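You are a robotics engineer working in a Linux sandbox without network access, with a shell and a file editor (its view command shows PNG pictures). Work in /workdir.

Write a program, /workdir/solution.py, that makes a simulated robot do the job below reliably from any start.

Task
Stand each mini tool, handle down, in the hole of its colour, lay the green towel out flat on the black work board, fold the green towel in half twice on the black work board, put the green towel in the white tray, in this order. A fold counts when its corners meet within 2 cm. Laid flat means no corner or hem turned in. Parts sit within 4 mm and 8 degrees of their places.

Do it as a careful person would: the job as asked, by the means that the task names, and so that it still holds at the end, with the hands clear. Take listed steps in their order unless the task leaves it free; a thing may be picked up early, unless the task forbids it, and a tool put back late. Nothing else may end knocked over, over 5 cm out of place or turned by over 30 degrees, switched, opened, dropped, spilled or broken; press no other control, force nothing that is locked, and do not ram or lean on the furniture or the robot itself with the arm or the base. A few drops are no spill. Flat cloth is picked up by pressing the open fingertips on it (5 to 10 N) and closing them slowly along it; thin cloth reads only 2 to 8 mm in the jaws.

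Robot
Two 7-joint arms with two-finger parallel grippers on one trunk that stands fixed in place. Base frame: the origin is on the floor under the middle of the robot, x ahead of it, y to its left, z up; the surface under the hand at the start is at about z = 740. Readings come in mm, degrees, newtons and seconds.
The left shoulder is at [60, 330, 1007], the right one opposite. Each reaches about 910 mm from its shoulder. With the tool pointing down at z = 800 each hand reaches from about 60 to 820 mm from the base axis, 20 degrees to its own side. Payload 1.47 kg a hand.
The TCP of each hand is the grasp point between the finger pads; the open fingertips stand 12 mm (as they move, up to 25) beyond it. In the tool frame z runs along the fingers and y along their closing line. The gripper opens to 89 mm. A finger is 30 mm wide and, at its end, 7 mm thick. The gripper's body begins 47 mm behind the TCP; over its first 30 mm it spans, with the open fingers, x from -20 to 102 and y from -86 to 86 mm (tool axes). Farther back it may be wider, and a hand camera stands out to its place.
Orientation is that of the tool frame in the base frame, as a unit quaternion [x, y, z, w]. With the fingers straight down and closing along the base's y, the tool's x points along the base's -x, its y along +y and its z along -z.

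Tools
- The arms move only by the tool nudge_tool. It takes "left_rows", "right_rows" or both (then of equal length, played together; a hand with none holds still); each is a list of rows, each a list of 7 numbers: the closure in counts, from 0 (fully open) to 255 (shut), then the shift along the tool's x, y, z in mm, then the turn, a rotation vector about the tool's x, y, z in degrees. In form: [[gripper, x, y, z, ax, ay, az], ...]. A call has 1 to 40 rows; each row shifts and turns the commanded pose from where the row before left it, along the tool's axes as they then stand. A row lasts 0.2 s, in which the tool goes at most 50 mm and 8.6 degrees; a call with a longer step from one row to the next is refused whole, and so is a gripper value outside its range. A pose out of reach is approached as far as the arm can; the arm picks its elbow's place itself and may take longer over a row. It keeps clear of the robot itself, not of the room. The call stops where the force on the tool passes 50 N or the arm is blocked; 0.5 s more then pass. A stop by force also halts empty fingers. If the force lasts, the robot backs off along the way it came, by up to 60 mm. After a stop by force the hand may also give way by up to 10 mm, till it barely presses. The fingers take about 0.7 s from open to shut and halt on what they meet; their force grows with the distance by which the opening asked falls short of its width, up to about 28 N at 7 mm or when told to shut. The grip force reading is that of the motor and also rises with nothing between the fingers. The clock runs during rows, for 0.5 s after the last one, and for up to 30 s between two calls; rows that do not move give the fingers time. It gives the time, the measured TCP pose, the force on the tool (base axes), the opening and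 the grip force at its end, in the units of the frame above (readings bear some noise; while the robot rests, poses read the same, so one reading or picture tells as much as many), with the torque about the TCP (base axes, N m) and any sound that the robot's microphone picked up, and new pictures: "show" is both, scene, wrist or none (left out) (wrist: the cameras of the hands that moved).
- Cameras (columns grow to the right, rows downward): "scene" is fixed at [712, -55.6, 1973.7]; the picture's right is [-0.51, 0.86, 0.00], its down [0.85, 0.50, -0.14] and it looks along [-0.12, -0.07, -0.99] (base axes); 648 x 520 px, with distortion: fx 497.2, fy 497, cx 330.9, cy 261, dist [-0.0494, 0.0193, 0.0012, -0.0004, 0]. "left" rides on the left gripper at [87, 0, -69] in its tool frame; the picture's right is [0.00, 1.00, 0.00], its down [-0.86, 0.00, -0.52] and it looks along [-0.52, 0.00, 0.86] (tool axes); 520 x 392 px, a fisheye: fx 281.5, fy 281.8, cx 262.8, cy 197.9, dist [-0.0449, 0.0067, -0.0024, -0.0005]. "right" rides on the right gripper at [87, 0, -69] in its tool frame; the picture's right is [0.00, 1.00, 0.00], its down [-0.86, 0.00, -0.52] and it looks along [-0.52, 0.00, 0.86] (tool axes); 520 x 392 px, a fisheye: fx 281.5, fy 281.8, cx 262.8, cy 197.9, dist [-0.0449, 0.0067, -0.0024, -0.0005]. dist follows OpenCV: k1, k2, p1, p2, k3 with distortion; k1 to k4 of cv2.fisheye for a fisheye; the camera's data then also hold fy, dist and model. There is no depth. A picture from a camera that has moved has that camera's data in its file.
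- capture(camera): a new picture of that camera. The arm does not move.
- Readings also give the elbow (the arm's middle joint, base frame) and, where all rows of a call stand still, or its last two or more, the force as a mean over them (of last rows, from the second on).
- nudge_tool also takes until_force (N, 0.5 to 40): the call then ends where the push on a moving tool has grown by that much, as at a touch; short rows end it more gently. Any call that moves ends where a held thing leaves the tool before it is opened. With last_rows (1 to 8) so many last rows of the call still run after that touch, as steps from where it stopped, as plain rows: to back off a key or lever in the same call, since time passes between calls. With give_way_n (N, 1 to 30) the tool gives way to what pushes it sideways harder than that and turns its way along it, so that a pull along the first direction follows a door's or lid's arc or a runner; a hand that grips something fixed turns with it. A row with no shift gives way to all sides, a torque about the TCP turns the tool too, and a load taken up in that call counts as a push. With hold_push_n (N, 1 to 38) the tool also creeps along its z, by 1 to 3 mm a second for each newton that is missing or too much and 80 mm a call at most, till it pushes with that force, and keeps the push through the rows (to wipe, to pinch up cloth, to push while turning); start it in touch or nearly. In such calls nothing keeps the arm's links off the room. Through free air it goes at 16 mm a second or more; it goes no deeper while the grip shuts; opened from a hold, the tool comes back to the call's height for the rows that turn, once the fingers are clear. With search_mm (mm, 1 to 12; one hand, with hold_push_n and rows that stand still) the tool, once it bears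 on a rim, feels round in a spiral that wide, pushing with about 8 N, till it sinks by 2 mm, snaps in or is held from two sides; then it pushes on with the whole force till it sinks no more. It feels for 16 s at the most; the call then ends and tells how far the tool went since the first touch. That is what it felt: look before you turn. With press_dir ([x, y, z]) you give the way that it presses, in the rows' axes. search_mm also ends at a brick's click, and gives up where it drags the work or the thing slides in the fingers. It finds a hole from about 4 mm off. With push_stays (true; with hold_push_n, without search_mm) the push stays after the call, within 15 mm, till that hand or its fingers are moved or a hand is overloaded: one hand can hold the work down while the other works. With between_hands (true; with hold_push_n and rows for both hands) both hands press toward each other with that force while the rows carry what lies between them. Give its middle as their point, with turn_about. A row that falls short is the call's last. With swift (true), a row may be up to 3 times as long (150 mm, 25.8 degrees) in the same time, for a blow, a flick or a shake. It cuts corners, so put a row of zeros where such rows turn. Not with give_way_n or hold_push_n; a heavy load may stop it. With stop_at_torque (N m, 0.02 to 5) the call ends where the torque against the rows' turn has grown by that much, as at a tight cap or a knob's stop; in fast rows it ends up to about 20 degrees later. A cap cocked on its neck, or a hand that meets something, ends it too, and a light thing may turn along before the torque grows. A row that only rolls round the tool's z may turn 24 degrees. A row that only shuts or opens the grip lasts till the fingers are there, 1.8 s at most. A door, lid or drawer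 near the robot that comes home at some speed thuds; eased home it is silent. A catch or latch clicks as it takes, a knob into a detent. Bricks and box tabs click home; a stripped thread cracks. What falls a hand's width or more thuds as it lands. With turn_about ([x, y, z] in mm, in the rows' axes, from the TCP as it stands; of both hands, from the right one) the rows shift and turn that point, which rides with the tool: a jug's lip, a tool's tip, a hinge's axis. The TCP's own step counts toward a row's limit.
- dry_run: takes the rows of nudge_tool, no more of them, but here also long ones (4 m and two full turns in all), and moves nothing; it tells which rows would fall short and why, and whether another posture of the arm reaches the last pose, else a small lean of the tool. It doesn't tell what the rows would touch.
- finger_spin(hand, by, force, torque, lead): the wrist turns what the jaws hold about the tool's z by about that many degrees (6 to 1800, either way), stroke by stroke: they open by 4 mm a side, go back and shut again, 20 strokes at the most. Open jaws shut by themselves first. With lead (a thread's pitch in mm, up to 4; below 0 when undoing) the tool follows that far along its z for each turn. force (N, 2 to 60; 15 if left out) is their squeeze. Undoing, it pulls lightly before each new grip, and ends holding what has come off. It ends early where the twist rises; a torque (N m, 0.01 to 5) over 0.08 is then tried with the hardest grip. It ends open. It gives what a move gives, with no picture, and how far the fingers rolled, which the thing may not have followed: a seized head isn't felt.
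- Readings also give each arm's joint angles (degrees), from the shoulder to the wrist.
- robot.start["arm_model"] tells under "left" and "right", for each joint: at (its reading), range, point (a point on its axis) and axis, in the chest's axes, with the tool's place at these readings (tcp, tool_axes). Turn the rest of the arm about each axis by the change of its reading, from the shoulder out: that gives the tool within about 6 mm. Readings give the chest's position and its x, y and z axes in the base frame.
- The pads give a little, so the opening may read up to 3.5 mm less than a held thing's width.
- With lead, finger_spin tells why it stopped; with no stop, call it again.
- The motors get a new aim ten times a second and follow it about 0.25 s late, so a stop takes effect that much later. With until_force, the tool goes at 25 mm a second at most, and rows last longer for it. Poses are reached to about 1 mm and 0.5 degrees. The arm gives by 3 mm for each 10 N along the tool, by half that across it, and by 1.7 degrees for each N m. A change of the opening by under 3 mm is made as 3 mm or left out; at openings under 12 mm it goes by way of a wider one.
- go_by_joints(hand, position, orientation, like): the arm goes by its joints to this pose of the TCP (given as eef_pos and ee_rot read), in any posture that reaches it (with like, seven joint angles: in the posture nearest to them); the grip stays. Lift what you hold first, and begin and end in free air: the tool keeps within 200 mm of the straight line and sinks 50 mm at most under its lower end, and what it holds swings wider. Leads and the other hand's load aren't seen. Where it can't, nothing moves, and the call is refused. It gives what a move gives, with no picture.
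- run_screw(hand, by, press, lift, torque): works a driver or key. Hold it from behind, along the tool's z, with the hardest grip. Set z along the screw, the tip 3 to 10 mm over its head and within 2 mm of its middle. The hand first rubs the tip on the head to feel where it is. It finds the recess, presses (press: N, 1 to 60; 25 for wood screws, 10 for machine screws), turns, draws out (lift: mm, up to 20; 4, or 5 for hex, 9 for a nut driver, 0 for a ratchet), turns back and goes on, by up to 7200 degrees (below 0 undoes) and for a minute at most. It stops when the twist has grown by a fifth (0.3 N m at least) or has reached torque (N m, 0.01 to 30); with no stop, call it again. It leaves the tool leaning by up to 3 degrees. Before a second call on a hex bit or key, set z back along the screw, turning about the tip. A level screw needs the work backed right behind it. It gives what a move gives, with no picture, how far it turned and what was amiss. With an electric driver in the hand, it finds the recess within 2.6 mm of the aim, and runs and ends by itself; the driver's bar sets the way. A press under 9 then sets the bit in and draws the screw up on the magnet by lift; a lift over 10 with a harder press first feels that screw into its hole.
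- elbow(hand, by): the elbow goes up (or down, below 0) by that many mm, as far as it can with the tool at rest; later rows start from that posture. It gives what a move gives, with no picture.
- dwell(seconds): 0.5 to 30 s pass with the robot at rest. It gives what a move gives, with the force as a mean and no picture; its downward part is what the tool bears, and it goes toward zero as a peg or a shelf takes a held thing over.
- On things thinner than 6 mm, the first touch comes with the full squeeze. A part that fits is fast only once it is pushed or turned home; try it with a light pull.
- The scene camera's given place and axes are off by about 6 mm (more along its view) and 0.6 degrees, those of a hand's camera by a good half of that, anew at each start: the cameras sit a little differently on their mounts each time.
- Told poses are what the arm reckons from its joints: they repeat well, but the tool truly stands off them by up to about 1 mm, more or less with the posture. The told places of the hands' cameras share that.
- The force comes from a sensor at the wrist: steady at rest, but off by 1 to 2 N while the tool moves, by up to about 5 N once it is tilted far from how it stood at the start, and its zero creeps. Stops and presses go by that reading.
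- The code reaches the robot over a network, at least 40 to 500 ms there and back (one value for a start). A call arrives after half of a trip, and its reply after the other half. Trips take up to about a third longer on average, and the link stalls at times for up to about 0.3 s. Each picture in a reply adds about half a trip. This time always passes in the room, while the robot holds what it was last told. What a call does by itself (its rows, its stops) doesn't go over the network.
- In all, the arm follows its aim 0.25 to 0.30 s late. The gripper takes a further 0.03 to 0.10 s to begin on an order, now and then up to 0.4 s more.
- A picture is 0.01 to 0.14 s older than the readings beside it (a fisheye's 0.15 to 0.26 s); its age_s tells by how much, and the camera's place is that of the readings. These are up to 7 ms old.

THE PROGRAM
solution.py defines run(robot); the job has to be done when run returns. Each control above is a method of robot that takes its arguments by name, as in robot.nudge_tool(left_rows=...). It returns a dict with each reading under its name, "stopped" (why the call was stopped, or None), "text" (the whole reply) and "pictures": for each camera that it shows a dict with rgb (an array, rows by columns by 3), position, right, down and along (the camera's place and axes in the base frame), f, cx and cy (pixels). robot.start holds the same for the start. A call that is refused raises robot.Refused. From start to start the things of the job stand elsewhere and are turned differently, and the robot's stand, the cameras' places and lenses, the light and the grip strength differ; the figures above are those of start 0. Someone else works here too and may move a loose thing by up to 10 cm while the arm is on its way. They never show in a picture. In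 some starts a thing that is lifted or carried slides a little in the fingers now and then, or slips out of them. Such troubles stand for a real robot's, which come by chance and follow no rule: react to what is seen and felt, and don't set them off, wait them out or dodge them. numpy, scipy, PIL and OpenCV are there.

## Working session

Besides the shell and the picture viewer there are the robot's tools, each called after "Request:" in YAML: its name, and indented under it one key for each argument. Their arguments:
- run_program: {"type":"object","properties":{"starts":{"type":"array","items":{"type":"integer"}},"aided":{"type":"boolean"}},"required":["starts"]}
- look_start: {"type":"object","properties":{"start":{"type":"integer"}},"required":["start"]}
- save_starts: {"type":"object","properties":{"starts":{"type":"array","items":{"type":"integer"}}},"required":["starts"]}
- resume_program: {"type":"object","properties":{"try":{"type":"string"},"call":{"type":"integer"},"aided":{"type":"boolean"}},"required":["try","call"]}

Start 0 reads:
t: 0.0
left_eef_pos: [474.1, 246.2, 1009.8]
left_ee_rot: [-0.001, 1.0, 0.0, 0.001]
left_contact_force: [0.0, 0.0, 0.0]
left_moment: [0.0, 0.0, 0.0]
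left_gripper_width: 88.7
left_grasp_force: 0.1
left_joint angles: [88.4, -30.0, -64.3, 119.6, -27.6, 76.0, -145.3]
left_elbow: [103.1, 457.9, 1272.0]
right_eef_pos: [412.9, -208.4, 1046.7]
right_ee_rot: [0.0, 1.0, 0.0, 0.0]
right_contact_force: [0.0, 0.0, 0.0]
right_moment: [0.0, 0.0, 0.0]
right_gripper_width: 88.7
right_grasp_force: 0.0
right_joint angles: [79.7, -33.7, -46.8, 123.2, -24.1, 82.0, -138.4]
right_elbow: [74.0, -467.0, 1271.2]
chest position: [0.0, 0.2, 1007.2]
chest axes: [[1.0, 0.0004, 0.0], [-0.0004, 1.0, 0.0], [0.0, 0.0, 1.0]]
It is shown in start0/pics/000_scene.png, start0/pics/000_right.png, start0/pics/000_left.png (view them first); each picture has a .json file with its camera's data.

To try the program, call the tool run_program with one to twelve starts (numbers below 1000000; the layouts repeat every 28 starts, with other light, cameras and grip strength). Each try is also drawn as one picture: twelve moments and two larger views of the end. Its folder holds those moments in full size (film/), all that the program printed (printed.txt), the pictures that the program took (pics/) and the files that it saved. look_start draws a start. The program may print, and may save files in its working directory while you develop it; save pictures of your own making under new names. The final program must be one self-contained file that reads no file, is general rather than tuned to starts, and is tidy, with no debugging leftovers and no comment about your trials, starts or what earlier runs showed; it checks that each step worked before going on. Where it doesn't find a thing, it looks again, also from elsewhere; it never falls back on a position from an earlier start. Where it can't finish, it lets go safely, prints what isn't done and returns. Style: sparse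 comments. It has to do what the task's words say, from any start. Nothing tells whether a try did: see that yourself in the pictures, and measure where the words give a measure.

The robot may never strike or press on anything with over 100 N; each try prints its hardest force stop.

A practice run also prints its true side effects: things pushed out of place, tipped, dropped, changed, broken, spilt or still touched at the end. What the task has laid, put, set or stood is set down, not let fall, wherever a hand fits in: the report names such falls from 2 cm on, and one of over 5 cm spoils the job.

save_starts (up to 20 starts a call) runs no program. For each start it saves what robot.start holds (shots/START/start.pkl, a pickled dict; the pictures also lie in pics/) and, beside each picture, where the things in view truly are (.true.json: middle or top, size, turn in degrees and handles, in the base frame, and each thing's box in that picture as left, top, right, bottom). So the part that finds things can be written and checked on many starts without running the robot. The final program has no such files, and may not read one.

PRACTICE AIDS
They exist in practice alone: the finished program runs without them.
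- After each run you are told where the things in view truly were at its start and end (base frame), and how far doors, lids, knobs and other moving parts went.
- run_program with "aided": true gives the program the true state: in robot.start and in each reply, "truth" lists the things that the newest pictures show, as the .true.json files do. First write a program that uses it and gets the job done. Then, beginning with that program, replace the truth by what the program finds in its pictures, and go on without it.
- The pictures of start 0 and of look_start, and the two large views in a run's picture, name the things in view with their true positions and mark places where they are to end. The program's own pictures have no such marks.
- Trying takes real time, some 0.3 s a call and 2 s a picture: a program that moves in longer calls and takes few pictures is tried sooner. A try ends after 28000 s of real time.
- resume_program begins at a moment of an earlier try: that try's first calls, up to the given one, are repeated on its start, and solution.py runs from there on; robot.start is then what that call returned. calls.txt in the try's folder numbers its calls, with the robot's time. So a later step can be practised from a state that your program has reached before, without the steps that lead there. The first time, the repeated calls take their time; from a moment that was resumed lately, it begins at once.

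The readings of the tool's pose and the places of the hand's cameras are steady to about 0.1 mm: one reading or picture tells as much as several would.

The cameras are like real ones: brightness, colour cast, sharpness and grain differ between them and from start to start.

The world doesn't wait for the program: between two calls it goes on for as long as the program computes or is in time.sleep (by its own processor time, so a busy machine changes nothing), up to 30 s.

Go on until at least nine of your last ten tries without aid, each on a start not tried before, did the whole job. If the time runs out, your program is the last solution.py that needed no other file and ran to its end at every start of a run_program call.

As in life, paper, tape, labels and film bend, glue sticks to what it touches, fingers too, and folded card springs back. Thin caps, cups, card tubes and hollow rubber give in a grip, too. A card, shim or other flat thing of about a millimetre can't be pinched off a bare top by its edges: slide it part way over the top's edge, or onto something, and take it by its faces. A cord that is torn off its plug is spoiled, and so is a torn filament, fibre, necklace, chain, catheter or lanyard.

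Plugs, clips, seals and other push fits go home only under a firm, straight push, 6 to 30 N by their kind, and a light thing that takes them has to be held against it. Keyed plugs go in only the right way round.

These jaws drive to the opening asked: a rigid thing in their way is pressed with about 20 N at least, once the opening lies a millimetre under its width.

```bash
cd /workdir; ls -laR . | head -50; cat start0/pics/*.json; nproc; free -g; python3 -c "import cv2, scipy, numpy; print(cv2.__version__, scipy.__version__, numpy.__version__)"
```

```text
.:
total 16
drwxr-xr-x  4 agent agent 4096 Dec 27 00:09 .
drwxr-xr-x 22 root  root  4096 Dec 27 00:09 ..
drwxr-xr-x  2 agent agent 4096 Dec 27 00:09 pics
drwxr-xr-x  3 agent agent 4096 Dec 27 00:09 start0

./pics:
total 8
drwxr-xr-x 2 agent agent 4096 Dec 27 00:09 .
drwxr-xr-x 4 agent agent 4096 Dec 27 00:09 ..

./start0:
total 12
drwxr-xr-x 3 agent agent 4096 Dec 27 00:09 .
drwxr-xr-x 4 agent agent 4096 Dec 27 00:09 ..
drwxr-xr-x 2 agent agent 4096 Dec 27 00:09 pics

./start0/pics:
total 1048
drwxr-xr-x 2 agent agent   4096 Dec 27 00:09 .
drwxr-xr-x 3 agent agent   4096 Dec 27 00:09 ..
-rw-r--r-- 1 agent agent    271 Jan  1  1970 000_left.json
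-rw-r--r-- 1 agent agent 311482 Jan  1  1970 000_left.png
-rw-r--r-- 1 agent agent    269 Jan  1  1970 000_right.json
-rw-r--r-- 1 agent agent 288466 Jan  1  1970 000_right.png
-rw-r--r-- 1 agent agent    274 Jan  1  1970 000_scene.json
-rw-r--r-- 1 agent agent 445475 Jan  1  1970 000_scene.png
{"position": [387.7, 245.1, 1079.4], "right": [-0.0022, 1.0, 0.0008], "down": [0.8549, 0.0016, 0.5187], "along": [0.5187, 0.0018, -0.8549], "f": 281.5, "cx": 262.8, "cy": 197.9, "fy": 281.8, "dist": [-0.0449, 0.0067, -0.0024, -0.0005], "model": "fisheye", "age_s": 0.247}{"position": [326.1, -208.6, 1115.7], "right": [-0.001, 1.0, 0.0008], "down": [0.8554, 0.0005, 0.518], "along": [0.518, 0.0011, -0.8554], "f": 281.5, "cx": 262.8, "cy": 197.9, "fy": 281.8, "dist": [-0.0449, 0.0067, -0.0024, -0.0005], "model": "fisheye", "age_s": 0.211}{"position": [712.0, -55.6, 1973.7], "right": [-0.5053, 0.8629, 0.0], "down": [0.854, 0.5001, -0.1438], "along": [-0.1241, -0.0726, -0.9896], "f": 497.2, "cx": 330.9, "cy": 261.0, "fy": 497.0, "dist": [-0.0494, 0.0193, 0.0012, -0.0004, 0], "model": "radial", "age_s": 0.043}2
               total        used        free      shared  buff/cache   available
Mem:               3           0           3           0           0           3
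Swap:              0           0           0
4.12.0 1.16.1 2.3.5
```

View /workdir/start0/pics/000_scene.png

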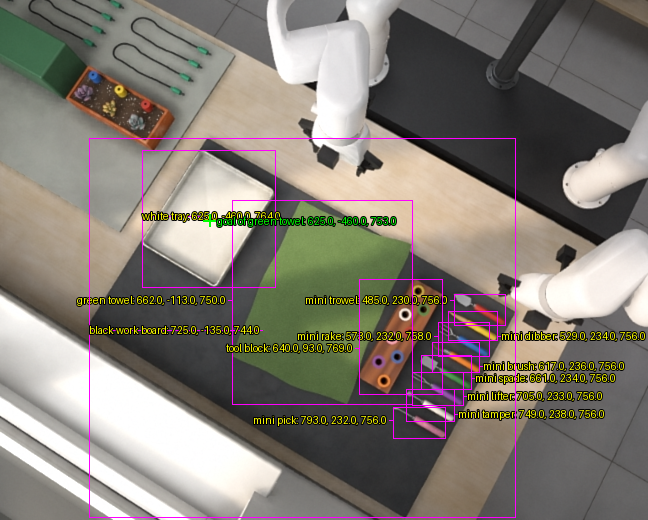

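View /workdir/start0/pics/000_right.png

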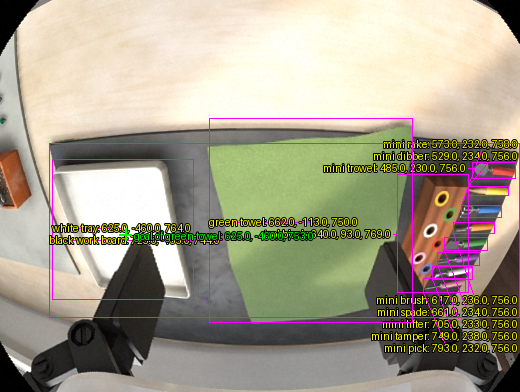

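View /workdir/start0/pics/000_left.png

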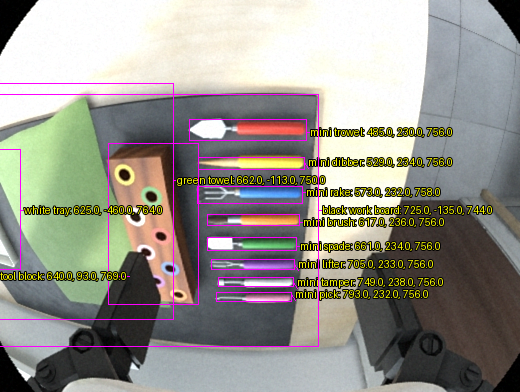

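Request:
save_starts:
  starts: [0,1,2,3,4,5,6,7,8,9,10,11,12,13,14,15,16,17,18,19]

```text
shots/0: start.pkl, pics/000_scene.true.json, pics/000_right.true.json, pics/000_left.true.json
shots/1: start.pkl, pics/000_scene.true.json, pics/000_right.true.json, pics/000_left.true.json
shots/2: start.pkl, pics/000_scene.true.json, pics/000_right.true.json, pics/000_left.true.json
shots/3: start.pkl, pics/000_scene.true.json, pics/000_right.true.json, pics/000_left.true.json
shots/4: start.pkl, pics/000_scene.true.json, pics/000_right.true.json, pics/000_left.true.json
shots/5: start.pkl, pics/000_scene.true.json, pics/000_right.true.json, pics/000_left.true.json
shots/6: start.pkl, pics/000_scene.true.json, pics/000_right.true.json, pics/000_left.true.json
shots/7: start.pkl, pics/000_scene.true.json, pics/000_right.true.json, pics/000_left.true.json
shots/8: start.pkl, pics/000_scene.true.json, pics/000_right.true.json, pics/000_left.true.json
shots/9: start.pkl, pics/000_scene.true.json, pics/000_right.true.json, pics/000_left.true.json
shots/10: start.pkl, pics/000_scene.true.json, pics/000_right.true.json, pics/000_left.true.json
shots/11: start.pkl, pics/000_scene.true.json, pics/000_right.true.json, pics/000_left.true.json
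shots/12: start.pkl, pics/000_scene.true.json, pics/000_right.true.json, pics/000_left.true.json
shots/13: start.pkl, pics/000_scene.true.json, pics/000_right.true.json, pics/000_left.true.json
shots/14: start.pkl, pics/000_scene.true.json, pics/000_right.true.json, pics/000_left.true.json
shots/15: start.pkl, pics/000_scene.true.json, pics/000_right.true.json, pics/000_left.true.json
shots/16: start.pkl, pics/000_scene.true.json, pics/000_right.true.json, pics/000_left.true.json
shots/17: start.pkl, pics/000_scene.true.json, pics/000_right.true.json, pics/000_left.true.json
shots/18: start.pkl, pics/000_scene.true.json, pics/000_right.true.json, pics/000_left.true.json
shots/19: start.pkl, pics/000_scene.true.json, pics/000_right.true.json, pics/000_left.true.json
```

Request:
save_starts:
  starts: [20,21,22,23,24,25,26,27,28,29,30,31,32,33,34,35,36,37,38,39]

```text
shots/20: start.pkl, pics/000_scene.true.json, pics/000_right.true.json, pics/000_left.true.json
shots/21: start.pkl, pics/000_scene.true.json, pics/000_right.true.json, pics/000_left.true.json
shots/22: start.pkl, pics/000_scene.true.json, pics/000_right.true.json, pics/000_left.true.json
shots/23: start.pkl, pics/000_scene.true.json, pics/000_right.true.json, pics/000_left.true.json
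shots/24: start.pkl, pics/000_scene.true.json, pics/000_right.true.json, pics/000_left.true.json
shots/25: start.pkl, pics/000_scene.true.json, pics/000_right.true.json, pics/000_left.true.json
shots/26: start.pkl, pics/000_scene.true.json, pics/000_right.true.json, pics/000_left.true.json
shots/27: start.pkl, pics/000_scene.true.json, pics/000_right.true.json, pics/000_left.true.json
shots/28: start.pkl, pics/000_scene.true.json, pics/000_right.true.json, pics/000_left.true.json
shots/29: start.pkl, pics/000_scene.true.json, pics/000_right.true.json, pics/000_left.true.json
shots/30: start.pkl, pics/000_scene.true.json, pics/000_right.true.json, pics/000_left.true.json
shots/31: start.pkl, pics/000_scene.true.json, pics/000_right.true.json, pics/000_left.true.json
shots/32: start.pkl, pics/000_scene.true.json, pics/000_right.true.json, pics/000_left.true.json
shots/33: start.pkl, pics/000_scene.true.json, pics/000_right.true.json, pics/000_left.true.json
shots/34: start.pkl, pics/000_scene.true.json, pics/000_right.true.json, pics/000_left.true.json
shots/35: start.pkl, pics/000_scene.true.json, pics/000_right.true.json, pics/000_left.true.json
shots/36: start.pkl, pics/000_scene.true.json, pics/000_right.true.json, pics/000_left.true.json
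shots/37: start.pkl, pics/000_scene.true.json, pics/000_right.true.json, pics/000_left.true.json
shots/38: start.pkl, pics/000_scene.true.json, pics/000_right.true.json, pics/000_left.true.json
shots/39: start.pkl, pics/000_scene.true.json, pics/000_right.true.json, pics/000_left.true.json
```

```bash
cd /workdir; ls -R shots/0; cat shots/0/pics/000_scene.true.json; python3 -c "
import pickle
d=pickle.load(open('shots/0/start.pkl','rb'))
for k,v in d.items():
    if k=='pictures':
        for c,p in v.items(): print(c,{a:(b if a!='rgb' else b.shape) for a,b in p.items()})
    else: print(k,repr(v))
"
```

```text
shots/0:
pics
start.pkl

shots/0/pics:
000_left.json
000_left.png
000_left.true.json
000_right.json
000_right.png
000_right.true.json
000_scene.json
000_scene.png
000_scene.true.json
{"time_s": 0.0, "things": [{"name": "mini trowel", "centre": [485.0, 230.0, 756.0], "size": [14.0, 24.0, 140.0], "yaw": 179.0, "tilt": 90, "foot_top_z": [749.0, 764.0], "box": [454, 294, 505, 325]}, {"name": "mini dibber", "centre": [529.0, 234.0, 756.0], "size": [14.0, 14.0, 132.0], "yaw": 179.0, "tilt": 90, "foot_top_z": [749.0, 763.0], "box": [448, 311, 497, 340]}, {"name": "mini rake", "centre": [573.0, 232.0, 758.0], "size": [17.0, 24.0, 136.0], "yaw": 179.0, "tilt": 90, "foot_top_z": [749.0, 766.0], "box": [438, 322, 489, 356]}, {"name": "mini brush", "centre": [617.0, 236.0, 756.0], "size": [14.0, 14.0, 128.0], "yaw": 178.0, "tilt": 90, "foot_top_z": [749.0, 763.0], "box": [432, 342, 479, 372]}, {"name": "mini spade", "centre": [661.0, 234.0, 756.0], "size": [14.0, 22.0, 133.0], "yaw": 179.0, "tilt": 90, "foot_top_z": [749.0, 764.0], "box": [421, 355, 471, 389]}, {"name": "mini lifter", "centre": [705.0, 233.0, 756.0], "size": [14.0, 14.0, 134.0], "yaw": 179.0, "tilt": 90, "foot_top_z":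 [749.0, 763.0], "box": [412, 372, 463, 405]}, {"name": "mini tamper", "centre": [749.0, 238.0, 756.0], "size": [14.0, 14.0, 125.0], "yaw": 179.0, "tilt": 90, "foot_top_z": [749.0, 763.0], "box": [406, 389, 454, 421]}, {"name": "mini pick", "centre": [793.0, 232.0, 756.0], "size": [14.0, 14.0, 136.0], "yaw": 180.0, "tilt": 90, "foot_top_z": [749.0, 763.0], "box": [393, 407, 445, 438]}, {"name": "green towel", "centre": [662.0, -113.0, 750.0], "corners": [[427.0, 11.0, 748.0], [468.0, -287.0, 752.0], [887.0, -232.0, 750.0], [846.0, 65.0, 750.0]], "top_z": 752.0, "own_corners": [[427.0, 11.0, 748.0], [468.0, -287.0, 752.0], [887.0, -232.0, 750.0], [846.0, 65.0, 750.0]], "lies_open": 1.0, "box": [232, 200, 412, 404]}, {"name": "black work board", "top": [725.0, -135.0, 749.0], "size": [890.0, 550.0], "yaw": -90.0}, {"name": "tray", "top": [625.0, -460.0, 753.0], "size": [214.0, 274.0], "yaw": -90.0}, {"name": "tool block", "centre": [640.0, 93.0, 769.0], "size": [268.0, 76.0, 40.0], "yaw": 0.0, "tilt": 0, "foot_top_z": [749.0, 789.0], "box": [359, 279, 442, 394]}, {"name": "white tray", "centre": [625.0, -460.0, 764.0], "size": [220.0, 280.0, 30.0], "yaw": -90.0, "tilt": 0, "foot_top_z": [749.0, 779.0], "box": [142, 150, 275, 287]}, {"name": "black work board", "centre": [725.0, -135.0, 744.0], "size": [900.0, 560.0, 9.0], "yaw": -90.0, "tilt": 0, "foot_top_z": [740.0, 749.0], "box": [89, 138, 515, 517]}]}stopped None
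text 't: 0.0\nleft_eef_pos: [474.1, 246.2, 1009.8]\nleft_ee_rot: [-0.001, 1.0, 0.0, 0.001]\nleft_contact_force: [0.0, 0.0, 0.0]\nleft_moment: [0.0, 0.0, 0.0]\nleft_gripper_width: 88.7\nleft_grasp_force: 0.1\nleft_joint angles: [88.4, -30.0, -64.3, 119.6, -27.6, 76.0, -145.3]\nleft_elbow: [103.1, 457.9, 1272.0]\nright_eef_pos: [412.9, -208.4, 1046.7]\nright_ee_rot: [0.0, 1.0, 0.0, 0.0]\nright_contact_force: [0.0, 0.0, 0.0]\nright_moment: [0.0, 0.0, 0.0]\nright_gripper_width: 88.7\nright_grasp_force: 0.0\nright_joint angles: [79.7, -33.7, -46.8, 123.2, -24.1, 82.0, -138.4]\nright_elbow: [74.0, -467.0, 1271.2]\nchest position: [0.0, 0.2, 1007.2]\nchest axes: [[1.0, 0.0004, 0.0], [-0.0004, 1.0, 0.0], [0.0, 0.0, 1.0]]'
t 0.0
left_eef_pos [474.1, 246.2, 1009.8]
left_ee_rot [-0.001, 1.0, 0.0, 0.001]
left_contact_force [0.0, 0.0, 0.0]
left_moment [0.0, 0.0, 0.0]
left_gripper_width 88.7
left_grasp_force 0.1
left_joint angles [88.4, -30.0, -64.3, 119.6, -27.6, 76.0, -145.3]
left_elbow [103.1, 457.9, 1272.0]
right_eef_pos [412.9, -208.4, 1046.7]
right_ee_rot [0.0, 1.0, 0.0, 0.0]
right_contact_force [0.0, 0.0, 0.0]
right_moment [0.0, 0.0, 0.0]
right_gripper_width 88.7
right_grasp_force 0.0
right_joint angles [79.7, -33.7, -46.8, 123.2, -24.1, 82.0, -138.4]
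right_elbow [74.0, -467.0, 1271.2]
chest position [0.0, 0.2, 1007.2]
chest axes [[1.0, 0.0004, 0.0], [-0.0004, 1.0, 0.0], [0.0, 0.0, 1.0]]
scene {'position': array([ 712. ,  -55.6, 1973.7]), 'right': array([-0.5053,  0.8629,  0.    ]), 'down': array([ 0.854 ,  0.5001, -0.1438]), 'along': array([-0.1241, -0.0726, -0.9896]), 'f': 497.2, 'cx': 330.9, 'cy': 261.0, 'fy': 497.0, 'dist': array([-0.0494,  0.0193,  0.0012, -0.0004,  0.    ]), 'model': 'radial', 'age_s': 0.043, 'rgb': (520, 648, 3)}
right {'position': array([ 326.1, -208.6, 1115.7]), 'right': array([-1.e-03,  1.e+00,  8.e-04]), 'down': array([8.554e-01, 5.000e-04, 5.180e-01]), 'along': array([ 0.518 ,  0.0011, -0.8554]), 'f': 281.5, 'cx': 262.8, 'cy': 197.9, 'fy': 281.8, 'dist': array([-0.0449,  0.0067, -0.0024, -0.0005]), 'model': 'fisheye', 'age_s': 0.211, 'rgb': (392, 520, 3)}
left {'position': array([ 387.7,  245.1, 1079.4]), 'right': array([-2.2e-03,  1.0e+00,  8.0e-04]), 'down': array([0.8549, 0.0016, 0.5187]), 'along': array([ 0.5187,  0.0018, -0.8549]), 'f': 281.5, 'cx': 262.8, 'cy': 197.9, 'fy': 281.8, 'dist': array([-0.0449,  0.0067, -0.0024, -0.0005]), 'model': 'fisheye', 'age_s': 0.247, 'rgb': (392, 520, 3)}
arm_model {'left': {'at': [88.37, -29.95, -64.28, 119.64, -27.65, 76.04, -145.32], 'range': [[-175.0, 175.0], [-116.0, 118.0], [-175.0, 175.0], [-3.0, 181.0], [-175.0, 175.0], [-95.0, 178.0], [-175.0, 175.0]], 'point': [[60.0, 330.0, 0.0], [60.0, 330.0, 0.0], [55.8, 476.2, 253.9], [103.7, 457.8, 265.2], [411.3, 289.3, 249.7], [411.3, 289.3, 249.7], [474.0, 246.1, 152.7]], 'axis': [[0.0, 0.0, -1.0], [0.9996, 0.0285, 0.0], [0.0142, -0.4991, -0.8665], [0.4116, 0.7927, -0.4498], [-0.7991, 0.5512, 0.2402], [0.5679, 0.8231, 0.0008], [-0.0013, 0.0, 1.0]], 'slides': [False, False, False, False, False, False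, False], 'tcp': [474.2, 246.1, 2.9], 'tool_axes': [[-1.0, -0.0013, -0.0013], [-0.0013, 1.0, 0.0], [0.0013, 0.0, -1.0]]}, 'right': {'at': [79.65, -33.67, -46.84, 123.21, -24.14, 82.01, -138.39], 'range': [[-175.0, 175.0], [-116.0, 118.0], [-175.0, 175.0], [-3.0, 181.0], [-175.0, 175.0], [-95.0, 178.0], [-175.0, 175.0]], 'point': [[60.0, -330.0, 0.0], [60.0, -330.0, 0.0], [30.8, -489.8, 243.8], [73.9, -467.3, 263.8], [355.8, -259.2, 286.4], [355.8, -259.2, 286.4], [412.7, -208.7, 189.4]], 'axis': [[0.0, 0.0, 1.0], [-0.9837, 0.1796, 0.0], [-0.0996, -0.5454, 0.8322], [-0.5639, 0.72, 0.4044], [0.7404, 0.6577, -0.1385], [-0.6642, 0.7476, -0.0006], [0.0007, -0.0002, -1.0]], 'slides': [False, False, False, False, False, False, False], 'tcp': [412.8, -208.8, 39.6], 'tool_axes': [[-1.0, -0.0002, -0.0007], [-0.0002, 1.0, -0.0002], [0.0007, -0.0002, -1.0]]}}
```

```bash
cd /workdir; mkdir -p tmp; cat > tmp/mont.py <<'E'
import pickle,cv2,numpy as np,sys
def mont(ims,n):
    h=max(i.shape[0] for i in ims); w=max(i.shape[1] for i in ims)
    r=(len(ims)+n-1)//n
    o=np.zeros((r*h,n*w,3),np.uint8)
    for k,i in enumerate(ims): o[k//n*h:k//n*h+i.shape[0],k%n*w:k%n*w+i.shape[1]]=i
    return o
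if __name__=='__main__':
  for cam in ['scene','left','right']:
    for b in range(0,36,9):
        ims=[]
        for s in range(b,b+9):
            d=pickle.load(open(f'shots/{s}/start.pkl','rb'))
            im=d['pictures'][cam]['rgb'][:,:,::-1].copy()
            cv2.putText(im,str(s),(5,25),0,0.8,(0,0,255),2)
            ims.append(im)
        cv2.imwrite(f'tmp/m_{cam}_{b}.png',mont(ims,3))
E
python3 tmp/mont.py; python3 - <<'E'
import json,pickle
for s in range(40):
    T={}
    for c in ['scene','left','right']:
        for t in json.load(open(f'/workdir/shots/{s}/pics/000_{c}.true.json'))['things']:
            if 'centre' in t: T[t['name']]=t
    d=pickle.load(open(f'/workdir/shots/{s}/start.pkl','rb'))
    print('==',s,d['left_eef_pos'],d['right_eef_pos'],d['chest position'],d['pictures']['scene']['position'],d['pictures']['scene']['rgb'].shape)
    if s<28:
      for n in ['tool block','white tray','black work board']:
        t=T[n]; print('  ',n,t['centre'],t['size'],t['yaw'])
      t=T['green towel']; print('  ',t['own_corners'],t['top_z'],t['lies_open'])
      print('  ',[(n[5:],t['centre'][:2],t['yaw']) for n,t in T.items() if n.startswith('mini')])
      print('  ',[n for n in T if not n.startswith('mini')][4:])
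E
```

```text
== 0 [474.1, 246.2, 1009.8] [412.9, -208.4, 1046.7] [0.0, 0.2, 1007.2] [ 712.   -55.6 1973.7] (520, 648, 3)
   tool block [640.0, 93.0, 769.0] [268.0, 76.0, 40.0] 0.0
   white tray [625.0, -460.0, 764.0] [220.0, 280.0, 30.0] -90.0
   black work board [725.0, -135.0, 744.0] [900.0, 560.0, 9.0] -90.0
   [[427.0, 11.0, 748.0], [468.0, -287.0, 752.0], [887.0, -232.0, 750.0], [846.0, 65.0, 750.0]] 752.0 1.0
   [('trowel', [485.0, 230.0], 179.0), ('dibber', [529.0, 234.0], 179.0), ('rake', [573.0, 232.0], 179.0), ('brush', [617.0, 236.0], 178.0), ('spade', [661.0, 234.0], 179.0), ('lifter', [705.0, 233.0], 179.0), ('tamper', [749.0, 238.0], 179.0), ('pick', [793.0, 232.0], 180.0)]
   []
== 1 [473.7, 246.9, 1000.8] [404.2, -225.2, 1035.1] [-0.0, 0.0, 1006.8] [ 904.2  -47.8 1937.6] (520, 648, 3)
   tool block [640.0, 93.0, 769.0] [268.0, 76.0, 40.0] 0.0
   white tray [625.0, -460.0, 764.0] [220.0, 280.0, 30.0] -90.0
   black work board [725.0, -135.0, 744.0] [900.0, 560.0, 9.0] -90.0
   [[512.0, -18.0, 750.0], [506.0, -318.0, 752.0], [929.0, -331.0, 750.0], [934.0, -31.0, 750.0]] 752.0 1.0
   [('trowel', [485.0, 230.0], 179.0), ('dibber', [529.0, 234.0], 179.0), ('rake', [573.0, 232.0], 179.0), ('brush', [617.0, 236.0], 178.0), ('spade', [661.0, 234.0], 179.0), ('lifter', [705.0, 233.0], 179.0), ('tamper', [749.0, 238.0], 179.0), ('pick', [793.0, 232.0], 180.0)]
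   []
== 2 [440.9, 678.1, 1006.8] [415.4, -203.6, 1018.5] [0.3, -0.1, 1007.0] [ 647.3  -33.9 2122.1] (520, 648, 3)
   tool block [640.0, 93.0, 769.0] [268.0, 76.0, 40.0] 0.0
   white tray [625.0, -460.0, 764.0] [220.0, 280.0, 30.0] -90.0
   black work board [725.0, -135.0, 744.0] [900.0, 560.0, 9.0] -90.0
   [[466.0, -32.0, 750.0], [502.0, -329.0, 752.0], [922.0, -284.0, 750.0], [886.0, 14.0, 750.0]] 752.0 1.0
   [('trowel', [485.0, 230.0], 179.0), ('dibber', [529.0, 234.0], 179.0), ('rake', [573.0, 232.0], 179.0), ('brush', [617.0, 236.0], 178.0), ('spade', [661.0, 234.0], 179.0), ('lifter', [705.0, 233.0], 179.0), ('tamper', [749.0, 238.0], 179.0), ('pick', [793.0, 232.0], 180.0)]
   []
== 3 [442.5, 135.6, 1049.6] [419.9, -194.5, 1033.1] [0.0, -0.2, 1006.9] [ 807.8 -339.5 1952.3] (520, 648, 3)
   tool block [640.0, 43.0, 769.0] [268.0, 76.0, 40.0] 0.0Traceback (most recent call last):
  File "<stdin>", line 11, in <module>
KeyError: 'white tray'
```

View /workdir/tmp/m_scene_0.png

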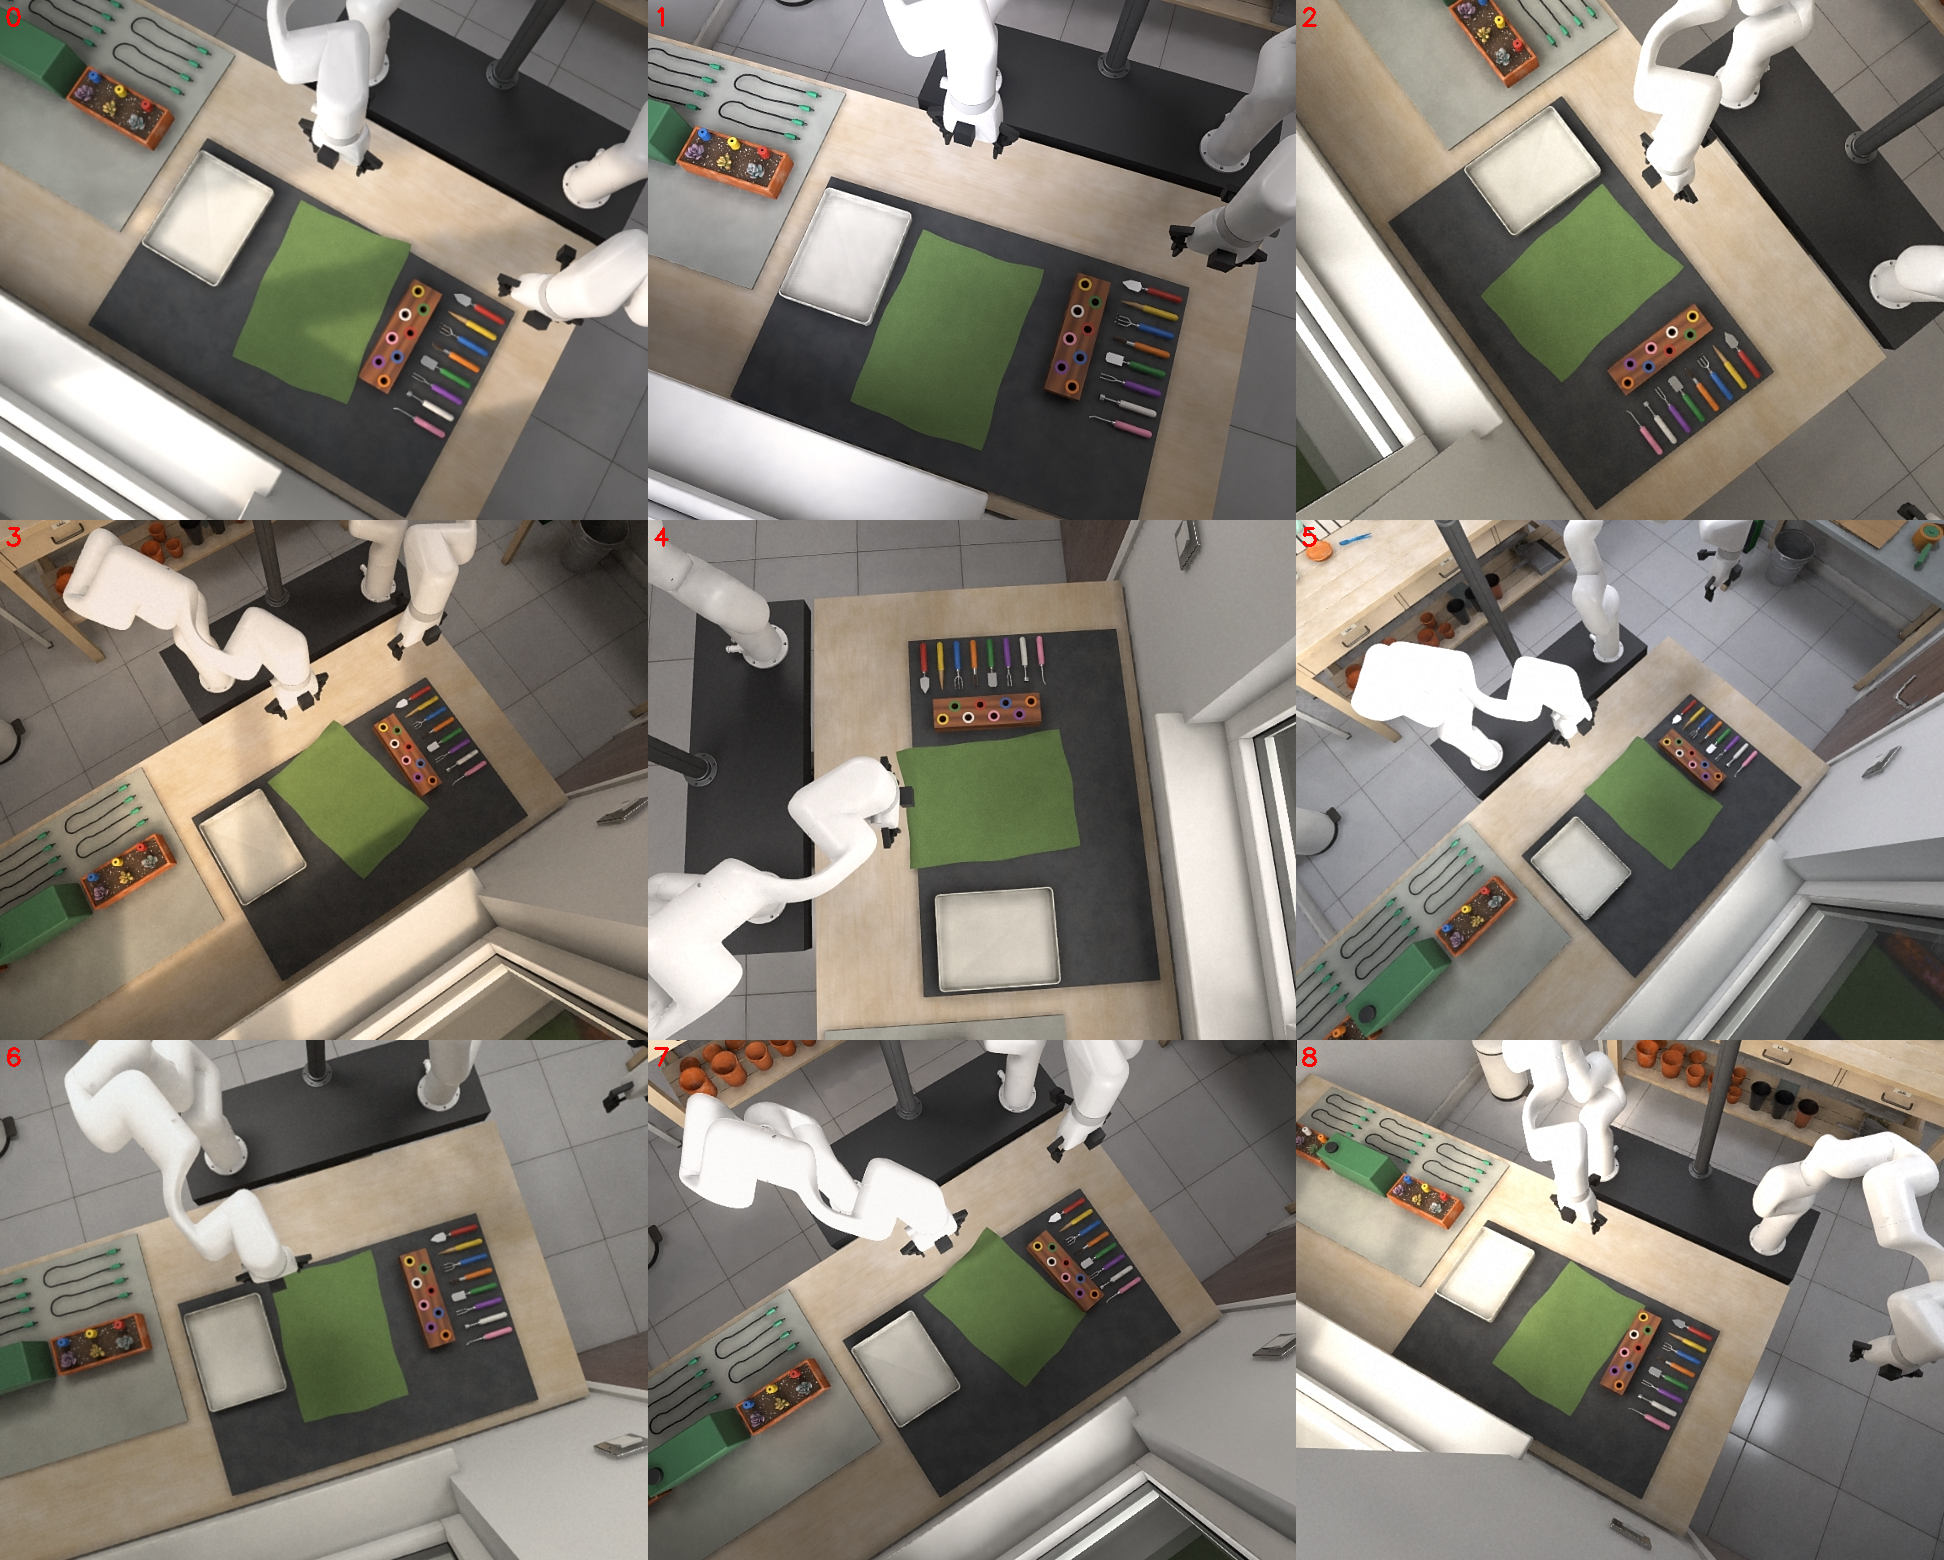

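```bash
cd /workdir; python3 - <<'E'
import json,pickle
for s in range(40):
    T={}
    for c in ['scene','left','right']:
        for t in json.load(open(f'/workdir/shots/{s}/pics/000_{c}.true.json'))['things']:
            if 'centre' in t: T[t['name']]=t
    d=pickle.load(open(f'/workdir/shots/{s}/start.pkl','rb'))
    print('==',s,d['left_eef_pos'],d['right_eef_pos'],d['pictures']['scene']['position'],d['pictures']['scene']['f'])
    if s<28:
      print('  ',[(n,t['centre'],t['yaw']) for n,t in T.items() if not n.startswith('mini') and n!='green towel'])
      t=T['green towel']; print('  ',[[int(a) for a in c] for c in t['own_corners']],t['top_z'],t['lies_open'])
      print('  ',' '.join(f"{n[5:]}{int(t['centre'][0])},{int(t['centre'][1])},{int(t['yaw'])}" for n,t in T.items() if n.startswith('mini')))
E
```

```text
== 0 [474.1, 246.2, 1009.8] [412.9, -208.4, 1046.7] [ 712.   -55.6 1973.7] 497.2
   [('tool block', [640.0, 93.0, 769.0], 0.0), ('white tray', [625.0, -460.0, 764.0], -90.0), ('black work board', [725.0, -135.0, 744.0], -90.0)]
   [[427, 11, 748], [468, -287, 752], [887, -232, 750], [846, 65, 750]] 752.0 1.0
   trowel485,230,179 dibber529,234,179 rake573,232,179 brush617,236,178 spade661,234,179 lifter705,233,179 tamper749,238,179 pick793,232,180
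== 1 [473.7, 246.9, 1000.8] [404.2, -225.2, 1035.1] [ 904.2  -47.8 1937.6] 531.1
   [('tool block', [640.0, 93.0, 769.0], 0.0), ('white tray', [625.0, -460.0, 764.0], -90.0), ('black work board', [725.0, -135.0, 744.0], -90.0)]
   [[512, -18, 750], [506, -318, 752], [929, -331, 750], [934, -31, 750]] 752.0 1.0
   trowel485,230,179 dibber529,234,179 rake573,232,179 brush617,236,178 spade661,234,179 lifter705,233,179 tamper749,238,179 pick793,232,180
== 2 [440.9, 678.1, 1006.8] [415.4, -203.6, 1018.5] [ 647.3  -33.9 2122.1] 542.0
   [('black work board', [725.0, -135.0, 744.0], -90.0), ('white tray', [625.0, -460.0, 764.0], -90.0), ('tool block', [640.0, 93.0, 769.0], 0.0)]
   [[466, -32, 750], [502, -329, 752], [922, -284, 750], [886, 14, 750]] 752.0 1.0
   trowel485,230,179 dibber529,234,179 rake573,232,179 brush617,236,178 spade661,234,179 lifter705,233,179 tamper749,238,179 pick793,232,180
== 3 [442.5, 135.6, 1049.6] [419.9, -194.5, 1033.1] [ 807.8 -339.5 1952.3] 387.8
   [('tool block', [640.0, 43.0, 769.0], 0.0), ('black work board', [725.0, -185.0, 744.0], -90.0)]
   [[407, -82, 741], [476, -373, 752], [888, -279, 750], [818, 13, 750]] 752.0 1.0
   trowel485,180,179 dibber529,184,179 rake573,182,179 brush617,186,178 spade661,184,179 lifter705,183,179 tamper749,188,179 pick793,182,180
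== 4 [355.6, 600.1, 1102.8] [429.6, -172.2, 1019.9] [ 588.8 -340.1 2040.7] 527.3
   [('black work board', [725.0, -135.0, 744.0], -90.0), ('tool block', [640.0, 93.0, 769.0], 0.0), ('white tray', [625.0, -460.0, 764.0], -90.0)]
   [[402, 14, 741], [425, -285, 743], [846, -256, 750], [822, 44, 750]] 752.0 1.0
   trowel485,230,179 dibber529,234,179 rake573,232,179 brush617,236,178 spade661,234,179 lifter705,233,179 tamper749,238,179 pick793,232,180
== 5 [311.7, 641.8, 1024.0] [381.6, -87.5, 1075.4] [ 771.1 -285.6 1997.3] 349.4
   []
   [[419, 132, 741], [433, -167, 751], [855, -150, 750], [839, 150, 750]] 752.0 1.0
   trowel485,330,179 dibber529,334,179 rake573,332,179 brush617,336,178 spade661,333,179 lifter705,333,179 tamper749,337,179 pick793,332,180
== 6 [355.6, 600.4, 1090.7] [486.2, -267.8, 1000.6] [ 673.6 -191.8 2074.3] 468.9
   [('white tray', [625.0, -460.0, 764.0], -90.0), ('black work board', [725.0, -135.0, 744.0], -90.0)]
   [[460, -11, 750], [447, -311, 752], [869, -333, 750], [882, -33, 750]] 752.0 1.0
   trowel485,230,179 dibber529,234,179 rake573,232,179 brush617,236,178 spade661,234,179 lifter705,233,179 tamper749,238,179 pick793,232,180
== 7 [409.7, 215.7, 1067.8] [424.6, -184.2, 1050.8] [ 682.7 -233.1 1974.4] 390.8
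   [('tool block', [644.0, 109.0, 770.0], 8.0), ('black work board', [725.0, -135.0, 744.0], -90.0)]
   [[386, -10, 741], [464, -299, 752], [873, -189, 750], [792, 96, 750]] 752.0 1.0
   trowel485,230,179 dibber529,234,179 rake573,232,179 brush617,236,178 spade661,234,179 lifter705,233,179 tamper749,238,179 pick793,232,180
== 8 [441.0, 678.1, 1010.3] [427.3, -177.9, 1018.3] [ 916.5  238.1 2072.1] 430.1
   [('black work board', [725.0, -135.0, 744.0], -90.0), ('tool block', [641.0, 94.0, 770.0], 0.0), ('white tray', [625.0, -460.0, 764.0], -90.0)]
   [[480, 63, 750], [452, -236, 752], [872, -279, 750], [899, 20, 750]] 752.0 1.0
   trowel485,230,179 dibber529,234,179 rake573,232,179 brush617,236,178 spade661,234,179 lifter705,233,179 tamper749,238,179 pick793,232,180
== 9 [355.5, 600.2, 1078.3] [427.3, -178.0, 1043.8] [ 802.1 -148.6 2067.7] 396.3
   [('black work board', [725.0, -135.0, 744.0], -90.0), ('tool block', [640.0, 95.0, 770.0], 1.0), ('white tray', [625.0, -460.0, 764.0], -90.0)]
   [[418, -43, 743], [513, -328, 752], [915, -195, 750], [816, 88, 750]] 752.0 1.0
   trowel485,230,179 dibber529,234,179 rake573,232,179 brush617,236,178 spade661,234,179 lifter705,233,179 tamper749,238,179 pick793,232,180
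== 10 [355.9, 600.0, 1087.2] [433.5, -163.7, 1029.3] [ 478.3 -347.3 2028.4] 413.3
   [('black work board', [725.0, -135.0, 744.0], -90.0), ('tool block', [640.0, 93.0, 769.0], 0.0), ('white tray', [625.0, -460.0, 764.0], -90.0)]
   [[440, 25, 750], [454, -275, 752], [876, -260, 750], [863, 40, 750]] 752.0 1.0
   trowel485,230,179 dibber529,234,179 rake573,232,179 brush617,236,178 spade661,234,179 lifter705,233,179 tamper749,238,179 pick793,232,180
== 11 [355.2, 600.0, 1102.3] [416.2, -201.7, 1088.0] [ 878.5 -343.9 2009. ] 351.2
   []
   [[477, -7, 750], [453, -306, 752], [874, -345, 750], [898, -46, 750]] 752.0 1.0
   trowel485,230,179 dibber529,234,179 rake573,232,179 brush617,236,178 spade661,234,179 lifter705,233,179 tamper749,238,179 pick793,232,180
== 12 [530.9, 88.2, 1005.6] [426.2, -321.5, 1012.6] [ 562.9 -576.1 2287.7] 651.9
   [('tool block', [640.0, -7.0, 769.0], 0.0), ('white tray', [625.0, -560.0, 764.0], -90.0), ('black work board', [725.0, -235.0, 744.0], -90.0)]
   [[531, -73, 750], [492, -370, 752], [911, -429, 750], [949, -132, 750]] 752.0 1.0
   trowel485,130,179 dibber529,134,179 rake573,132,179 brush617,136,178 spade661,134,179 lifter705,133,179 tamper749,138,179 pick793,132,180
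== 13 [355.7, 600.0, 1035.9] [429.0, -173.6, 1004.0] [ 919.8  -82.9 2049.7] 424.5
   [('black work board', [725.0, -135.0, 744.0], -90.0), ('tool block', [640.0, 93.0, 769.0], 0.0), ('white tray', [625.0, -460.0, 764.0], -90.0)]
   [[422, -30, 744], [456, -328, 752], [876, -284, 750], [842, 14, 750]] 752.0 1.0
   trowel485,230,179 dibber529,234,179 rake573,232,179 brush617,236,178 spade661,234,179 lifter705,233,179 tamper749,238,179 pick793,232,180
== 14 [489.0, 617.2, 1029.6] [548.3, -319.1, 1016.8] [ 823.9 -382.4 2071.4] 331.0
   [('black work board', [725.0, -235.0, 744.0], -90.0), ('white tray', [625.0, -560.0, 764.0], -90.0), ('tool block', [638.0, -10.0, 770.0], -2.0)]
   [[398, -120, 741], [470, -411, 752], [880, -309, 750], [804, -22, 750]] 752.0 1.0
   trowel485,130,179 dibber529,134,179 rake573,132,179 brush617,136,178 spade661,134,179 lifter705,133,179 tamper749,138,179 pick793,132,180
== 15 [374.9, 577.3, 1090.7] [417.4, -199.3, 1053.3] [ 503.4 -442.9 2022.3] 423.3
   [('tool block', [640.0, 43.0, 769.0], 0.0), ('black work board', [725.0, -185.0, 744.0], -90.0)]
   [[494, -31, 750], [486, -331, 752], [908, -348, 750], [917, -47, 750]] 752.0 1.0
   trowel485,180,179 dibber529,184,179 rake573,182,179 brush617,186,178 spade661,184,179 lifter705,183,179 tamper749,188,179 pick793,182,180
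== 16 [477.7, 125.4, 1033.7] [346.1, -182.8, 1109.6] [ 494.3 -334.4 1975. ] 486.4
   [('tool block', [640.0, -7.0, 769.0], 0.0)]
   [[437, -80, 750], [459, -380, 752], [881, -354, 750], [859, -54, 750]] 752.0 1.0
   trowel485,130,179 dibber529,134,179 rake573,132,179 brush617,136,178 spade661,133,179 lifter705,133,179 tamper749,137,179 pick793,132,180
== 17 [468.2, 244.4, 1026.0] [569.3, -314.4, 1009.9] [ 766.3 -193.8 1968.8] 427.6
   [('white tray', [625.0, -460.0, 764.0], -90.0), ('tool block', [640.0, 93.0, 769.0], 0.0), ('black work board', [725.0, -135.0, 744.0], -90.0)]
   [[417, 43, 741], [414, -256, 744], [835, -265, 750], [838, 36, 750]] 752.0 1.0
   trowel485,230,179 dibber529,234,179 rake573,232,179 brush617,236,178 spade661,233,179 lifter705,233,179 tamper749,237,179 pick793,232,180
== 18 [410.9, 212.5, 1098.7] [425.5, -180.3, 1016.1] [ 796.3 -479.5 1907.1] 376.2
   [('black work board', [725.0, -135.0, 744.0], -90.0), ('tool block', [640.0, 93.0, 769.0], 0.0), ('white tray', [625.0, -460.0, 764.0], -90.0)]
   [[490, 29, 750], [484, -271, 752], [906, -284, 750], [913, 16, 750]] 752.0 1.0
   trowel485,230,179 dibber529,234,179 rake573,232,179 brush617,236,178 spade661,234,179 lifter705,233,179 tamper749,238,179 pick793,232,180
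== 19 [466.2, 648.2, 1025.0] [416.2, -201.7, 1022.8] [ 916.4  242.3 2068.2] 432.3
   [('black work board', [725.0, -185.0, 744.0], -90.0), ('tool block', [640.0, 43.0, 769.0], 0.0)]
   [[429, -55, 747], [424, -355, 746], [846, -367, 750], [851, -67, 750]] 751.0 1.0
   trowel485,180,179 dibber529,184,179 rake573,182,179 brush617,186,178 spade661,184,179 lifter705,183,179 tamper749,188,179 pick793,182,180
== 20 [355.5, 600.3, 1095.6] [439.6, -143.4, 1025.0] [ 924.4  175.5 2040.1] 427.7
   [('black work board', [725.0, -135.0, 744.0], -90.0), ('tool block', [640.0, 93.0, 769.0], 0.0)]
   [[425, -15, 745], [444, -315, 752], [866, -292, 750], [846, 7, 750]] 752.0 1.0
   trowel485,230,179 dibber529,234,179 rake573,232,179 brush617,236,178 spade661,234,179 lifter705,233,179 tamper749,238,179 pick793,232,180
== 21 [355.5, 600.1, 1096.1] [364.7, -141.8, 1104.0] [ 841.7  -83.5 2070.1] 369.5
   []
   [[387, -34, 741], [432, -330, 749], [850, -270, 750], [804, 27, 750]] 752.0 1.0
   trowel485,230,179 dibber529,234,179 rake573,232,179 brush617,236,178 spade661,234,179 lifter705,233,179 tamper749,238,179 pick793,232,180
== 22 [355.0, 600.4, 1057.2] [408.1, -218.8, 1039.9] [ 998.3 -237.2 2001.5] 536.5
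   [('white tray', [625.0, -460.0, 764.0], -90.0), ('black work board', [725.0, -135.0, 744.0], -90.0)]
   [[405, -55, 741], [494, -341, 752], [898, -217, 750], [807, 69, 750]] 752.0 1.0
   trowel485,230,179 dibber529,234,179 rake573,232,179 brush617,236,178 spade661,234,179 lifter705,233,179 tamper749,238,179 pick793,232,180
== 23 [356.0, 599.7, 1109.5] [420.9, -191.5, 1068.1] [ 792.1   47.6 2085.6] 468.1
   [('black work board', [725.0, -135.0, 744.0], -90.0)]
   [[443, 46, 750], [405, -252, 743], [822, -312, 750], [862, -14, 750]] 752.0 1.0
   trowel485,230,179 dibber529,234,179 rake573,232,179 brush617,236,178 spade661,234,179 lifter705,233,179 tamper749,238,179 pick793,232,180
== 24 [456.1, 283.1, 1072.9] [366.7, -137.7, 1105.4] [ 959.2   16.1 1922.3] 608.2
   [('tool block', [640.0, 143.0, 769.0], 0.0)]
   [[360, -33, 741], [455, -308, 766], [856, -182, 750], [759, 101, 750]] 766.0 1.0
   trowel485,280,179 dibber529,284,179 rake573,282,179 brush617,286,178 spade661,284,179 lifter705,283,179 tamper749,288,179 pick793,282,180
== 25 [396.9, 238.0, 1108.6] [365.6, -139.7, 1107.4] [ 905.4  -89.5 1946.2] 499.8
   [('tool block', [640.0, 143.0, 769.0], 0.0)]
   [[399, 70, 741], [399, -230, 742], [821, -235, 750], [821, 65, 750]] 752.0 1.0
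   trowel485,280,179 dibber529,284,179 rake573,282,179 brush617,286,178 spade661,284,179 lifter705,283,179 tamper749,288,179 pick793,282,180
== 26 [488.9, 616.5, 1023.0] [405.1, -224.4, 1087.9] [ 4.8340e+02 -1.3000e+00  2.1336e+03] 491.2
   []
   [[454, -46, 750], [434, -346, 752], [855, -378, 750], [875, -79, 750]] 752.0 1.0
   trowel485,130,179 dibber529,134,179 rake573,132,179 brush617,136,178 spade661,134,179 lifter705,133,179 tamper749,138,179 pick793,132,180
== 27 [407.7, 218.5, 1079.2] [433.2, -163.7, 1054.2] [ 612.4   11.2 1975.9] 463.0
   [('tool block', [640.0, 146.0, 770.0], 1.0), ('white tray', [625.0, -410.0, 764.0], -90.0), ('black work board', [725.0, -85.0, 744.0], -90.0)]
   [[397, 32, 741], [468, -258, 752], [878, -158, 750], [804, 131, 750]] 752.0 1.0
   trowel485,280,179 dibber529,284,179 rake573,282,179 brush617,286,178 spade661,284,179 lifter705,283,179 tamper749,288,179 pick793,282,180
== 28 [438.3, 148.3, 1053.3] [465.4, -160.3, 1049.7] [ 875.7 -104.6 1948.5] 577.9
== 29 [424.4, 185.3, 1063.3] [431.4, -168.2, 1009.4] [ 741.8 -146.9 1973.6] 435.3
== 30 [420.6, 194.4, 1030.0] [423.0, -187.7, 1063.2] [ 960.1 -283.7 1912.8] 541.3
== 31 [375.3, 577.3, 1079.0] [559.6, -281.4, 999.8] [ 615.2  135.5 2093.2] 558.1
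== 32 [460.4, 234.5, 1030.9] [410.9, -212.4, 1050.1] [ 651.6 -384.6 1950.3] 391.8
== 33 [311.5, 641.8, 1064.3] [376.7, -106.6, 1080.5] [ 545.4 -335.7 1986.8] 489.0
== 34 [355.7, 600.1, 1089.6] [423.1, -189.2, 1047.3] [ 849.1 -225.6 2045.6] 383.0
== 35 [476.6, 241.1, 1015.5] [438.0, -149.0, 1058.1] [ 748.5 -261.7 1965. ] 396.6
== 36 [355.3, 600.2, 1029.3] [478.8, -246.4, 1015.1] [ 682.   240.2 2068.6] 563.9
== 37 [355.5, 600.0, 1077.5] [438.7, -146.9, 1012.7] [ 647.1   95.7 2089.8] 524.7
== 38 [355.3, 600.3, 1043.9] [421.0, -192.9, 1033.5] [ 663.9  163.9 2082.2] 525.8
== 39 [422.0, 189.6, 1079.6] [433.2, -162.4, 1036.3] [ 708.3 -171.7 1976.4] 439.3
```

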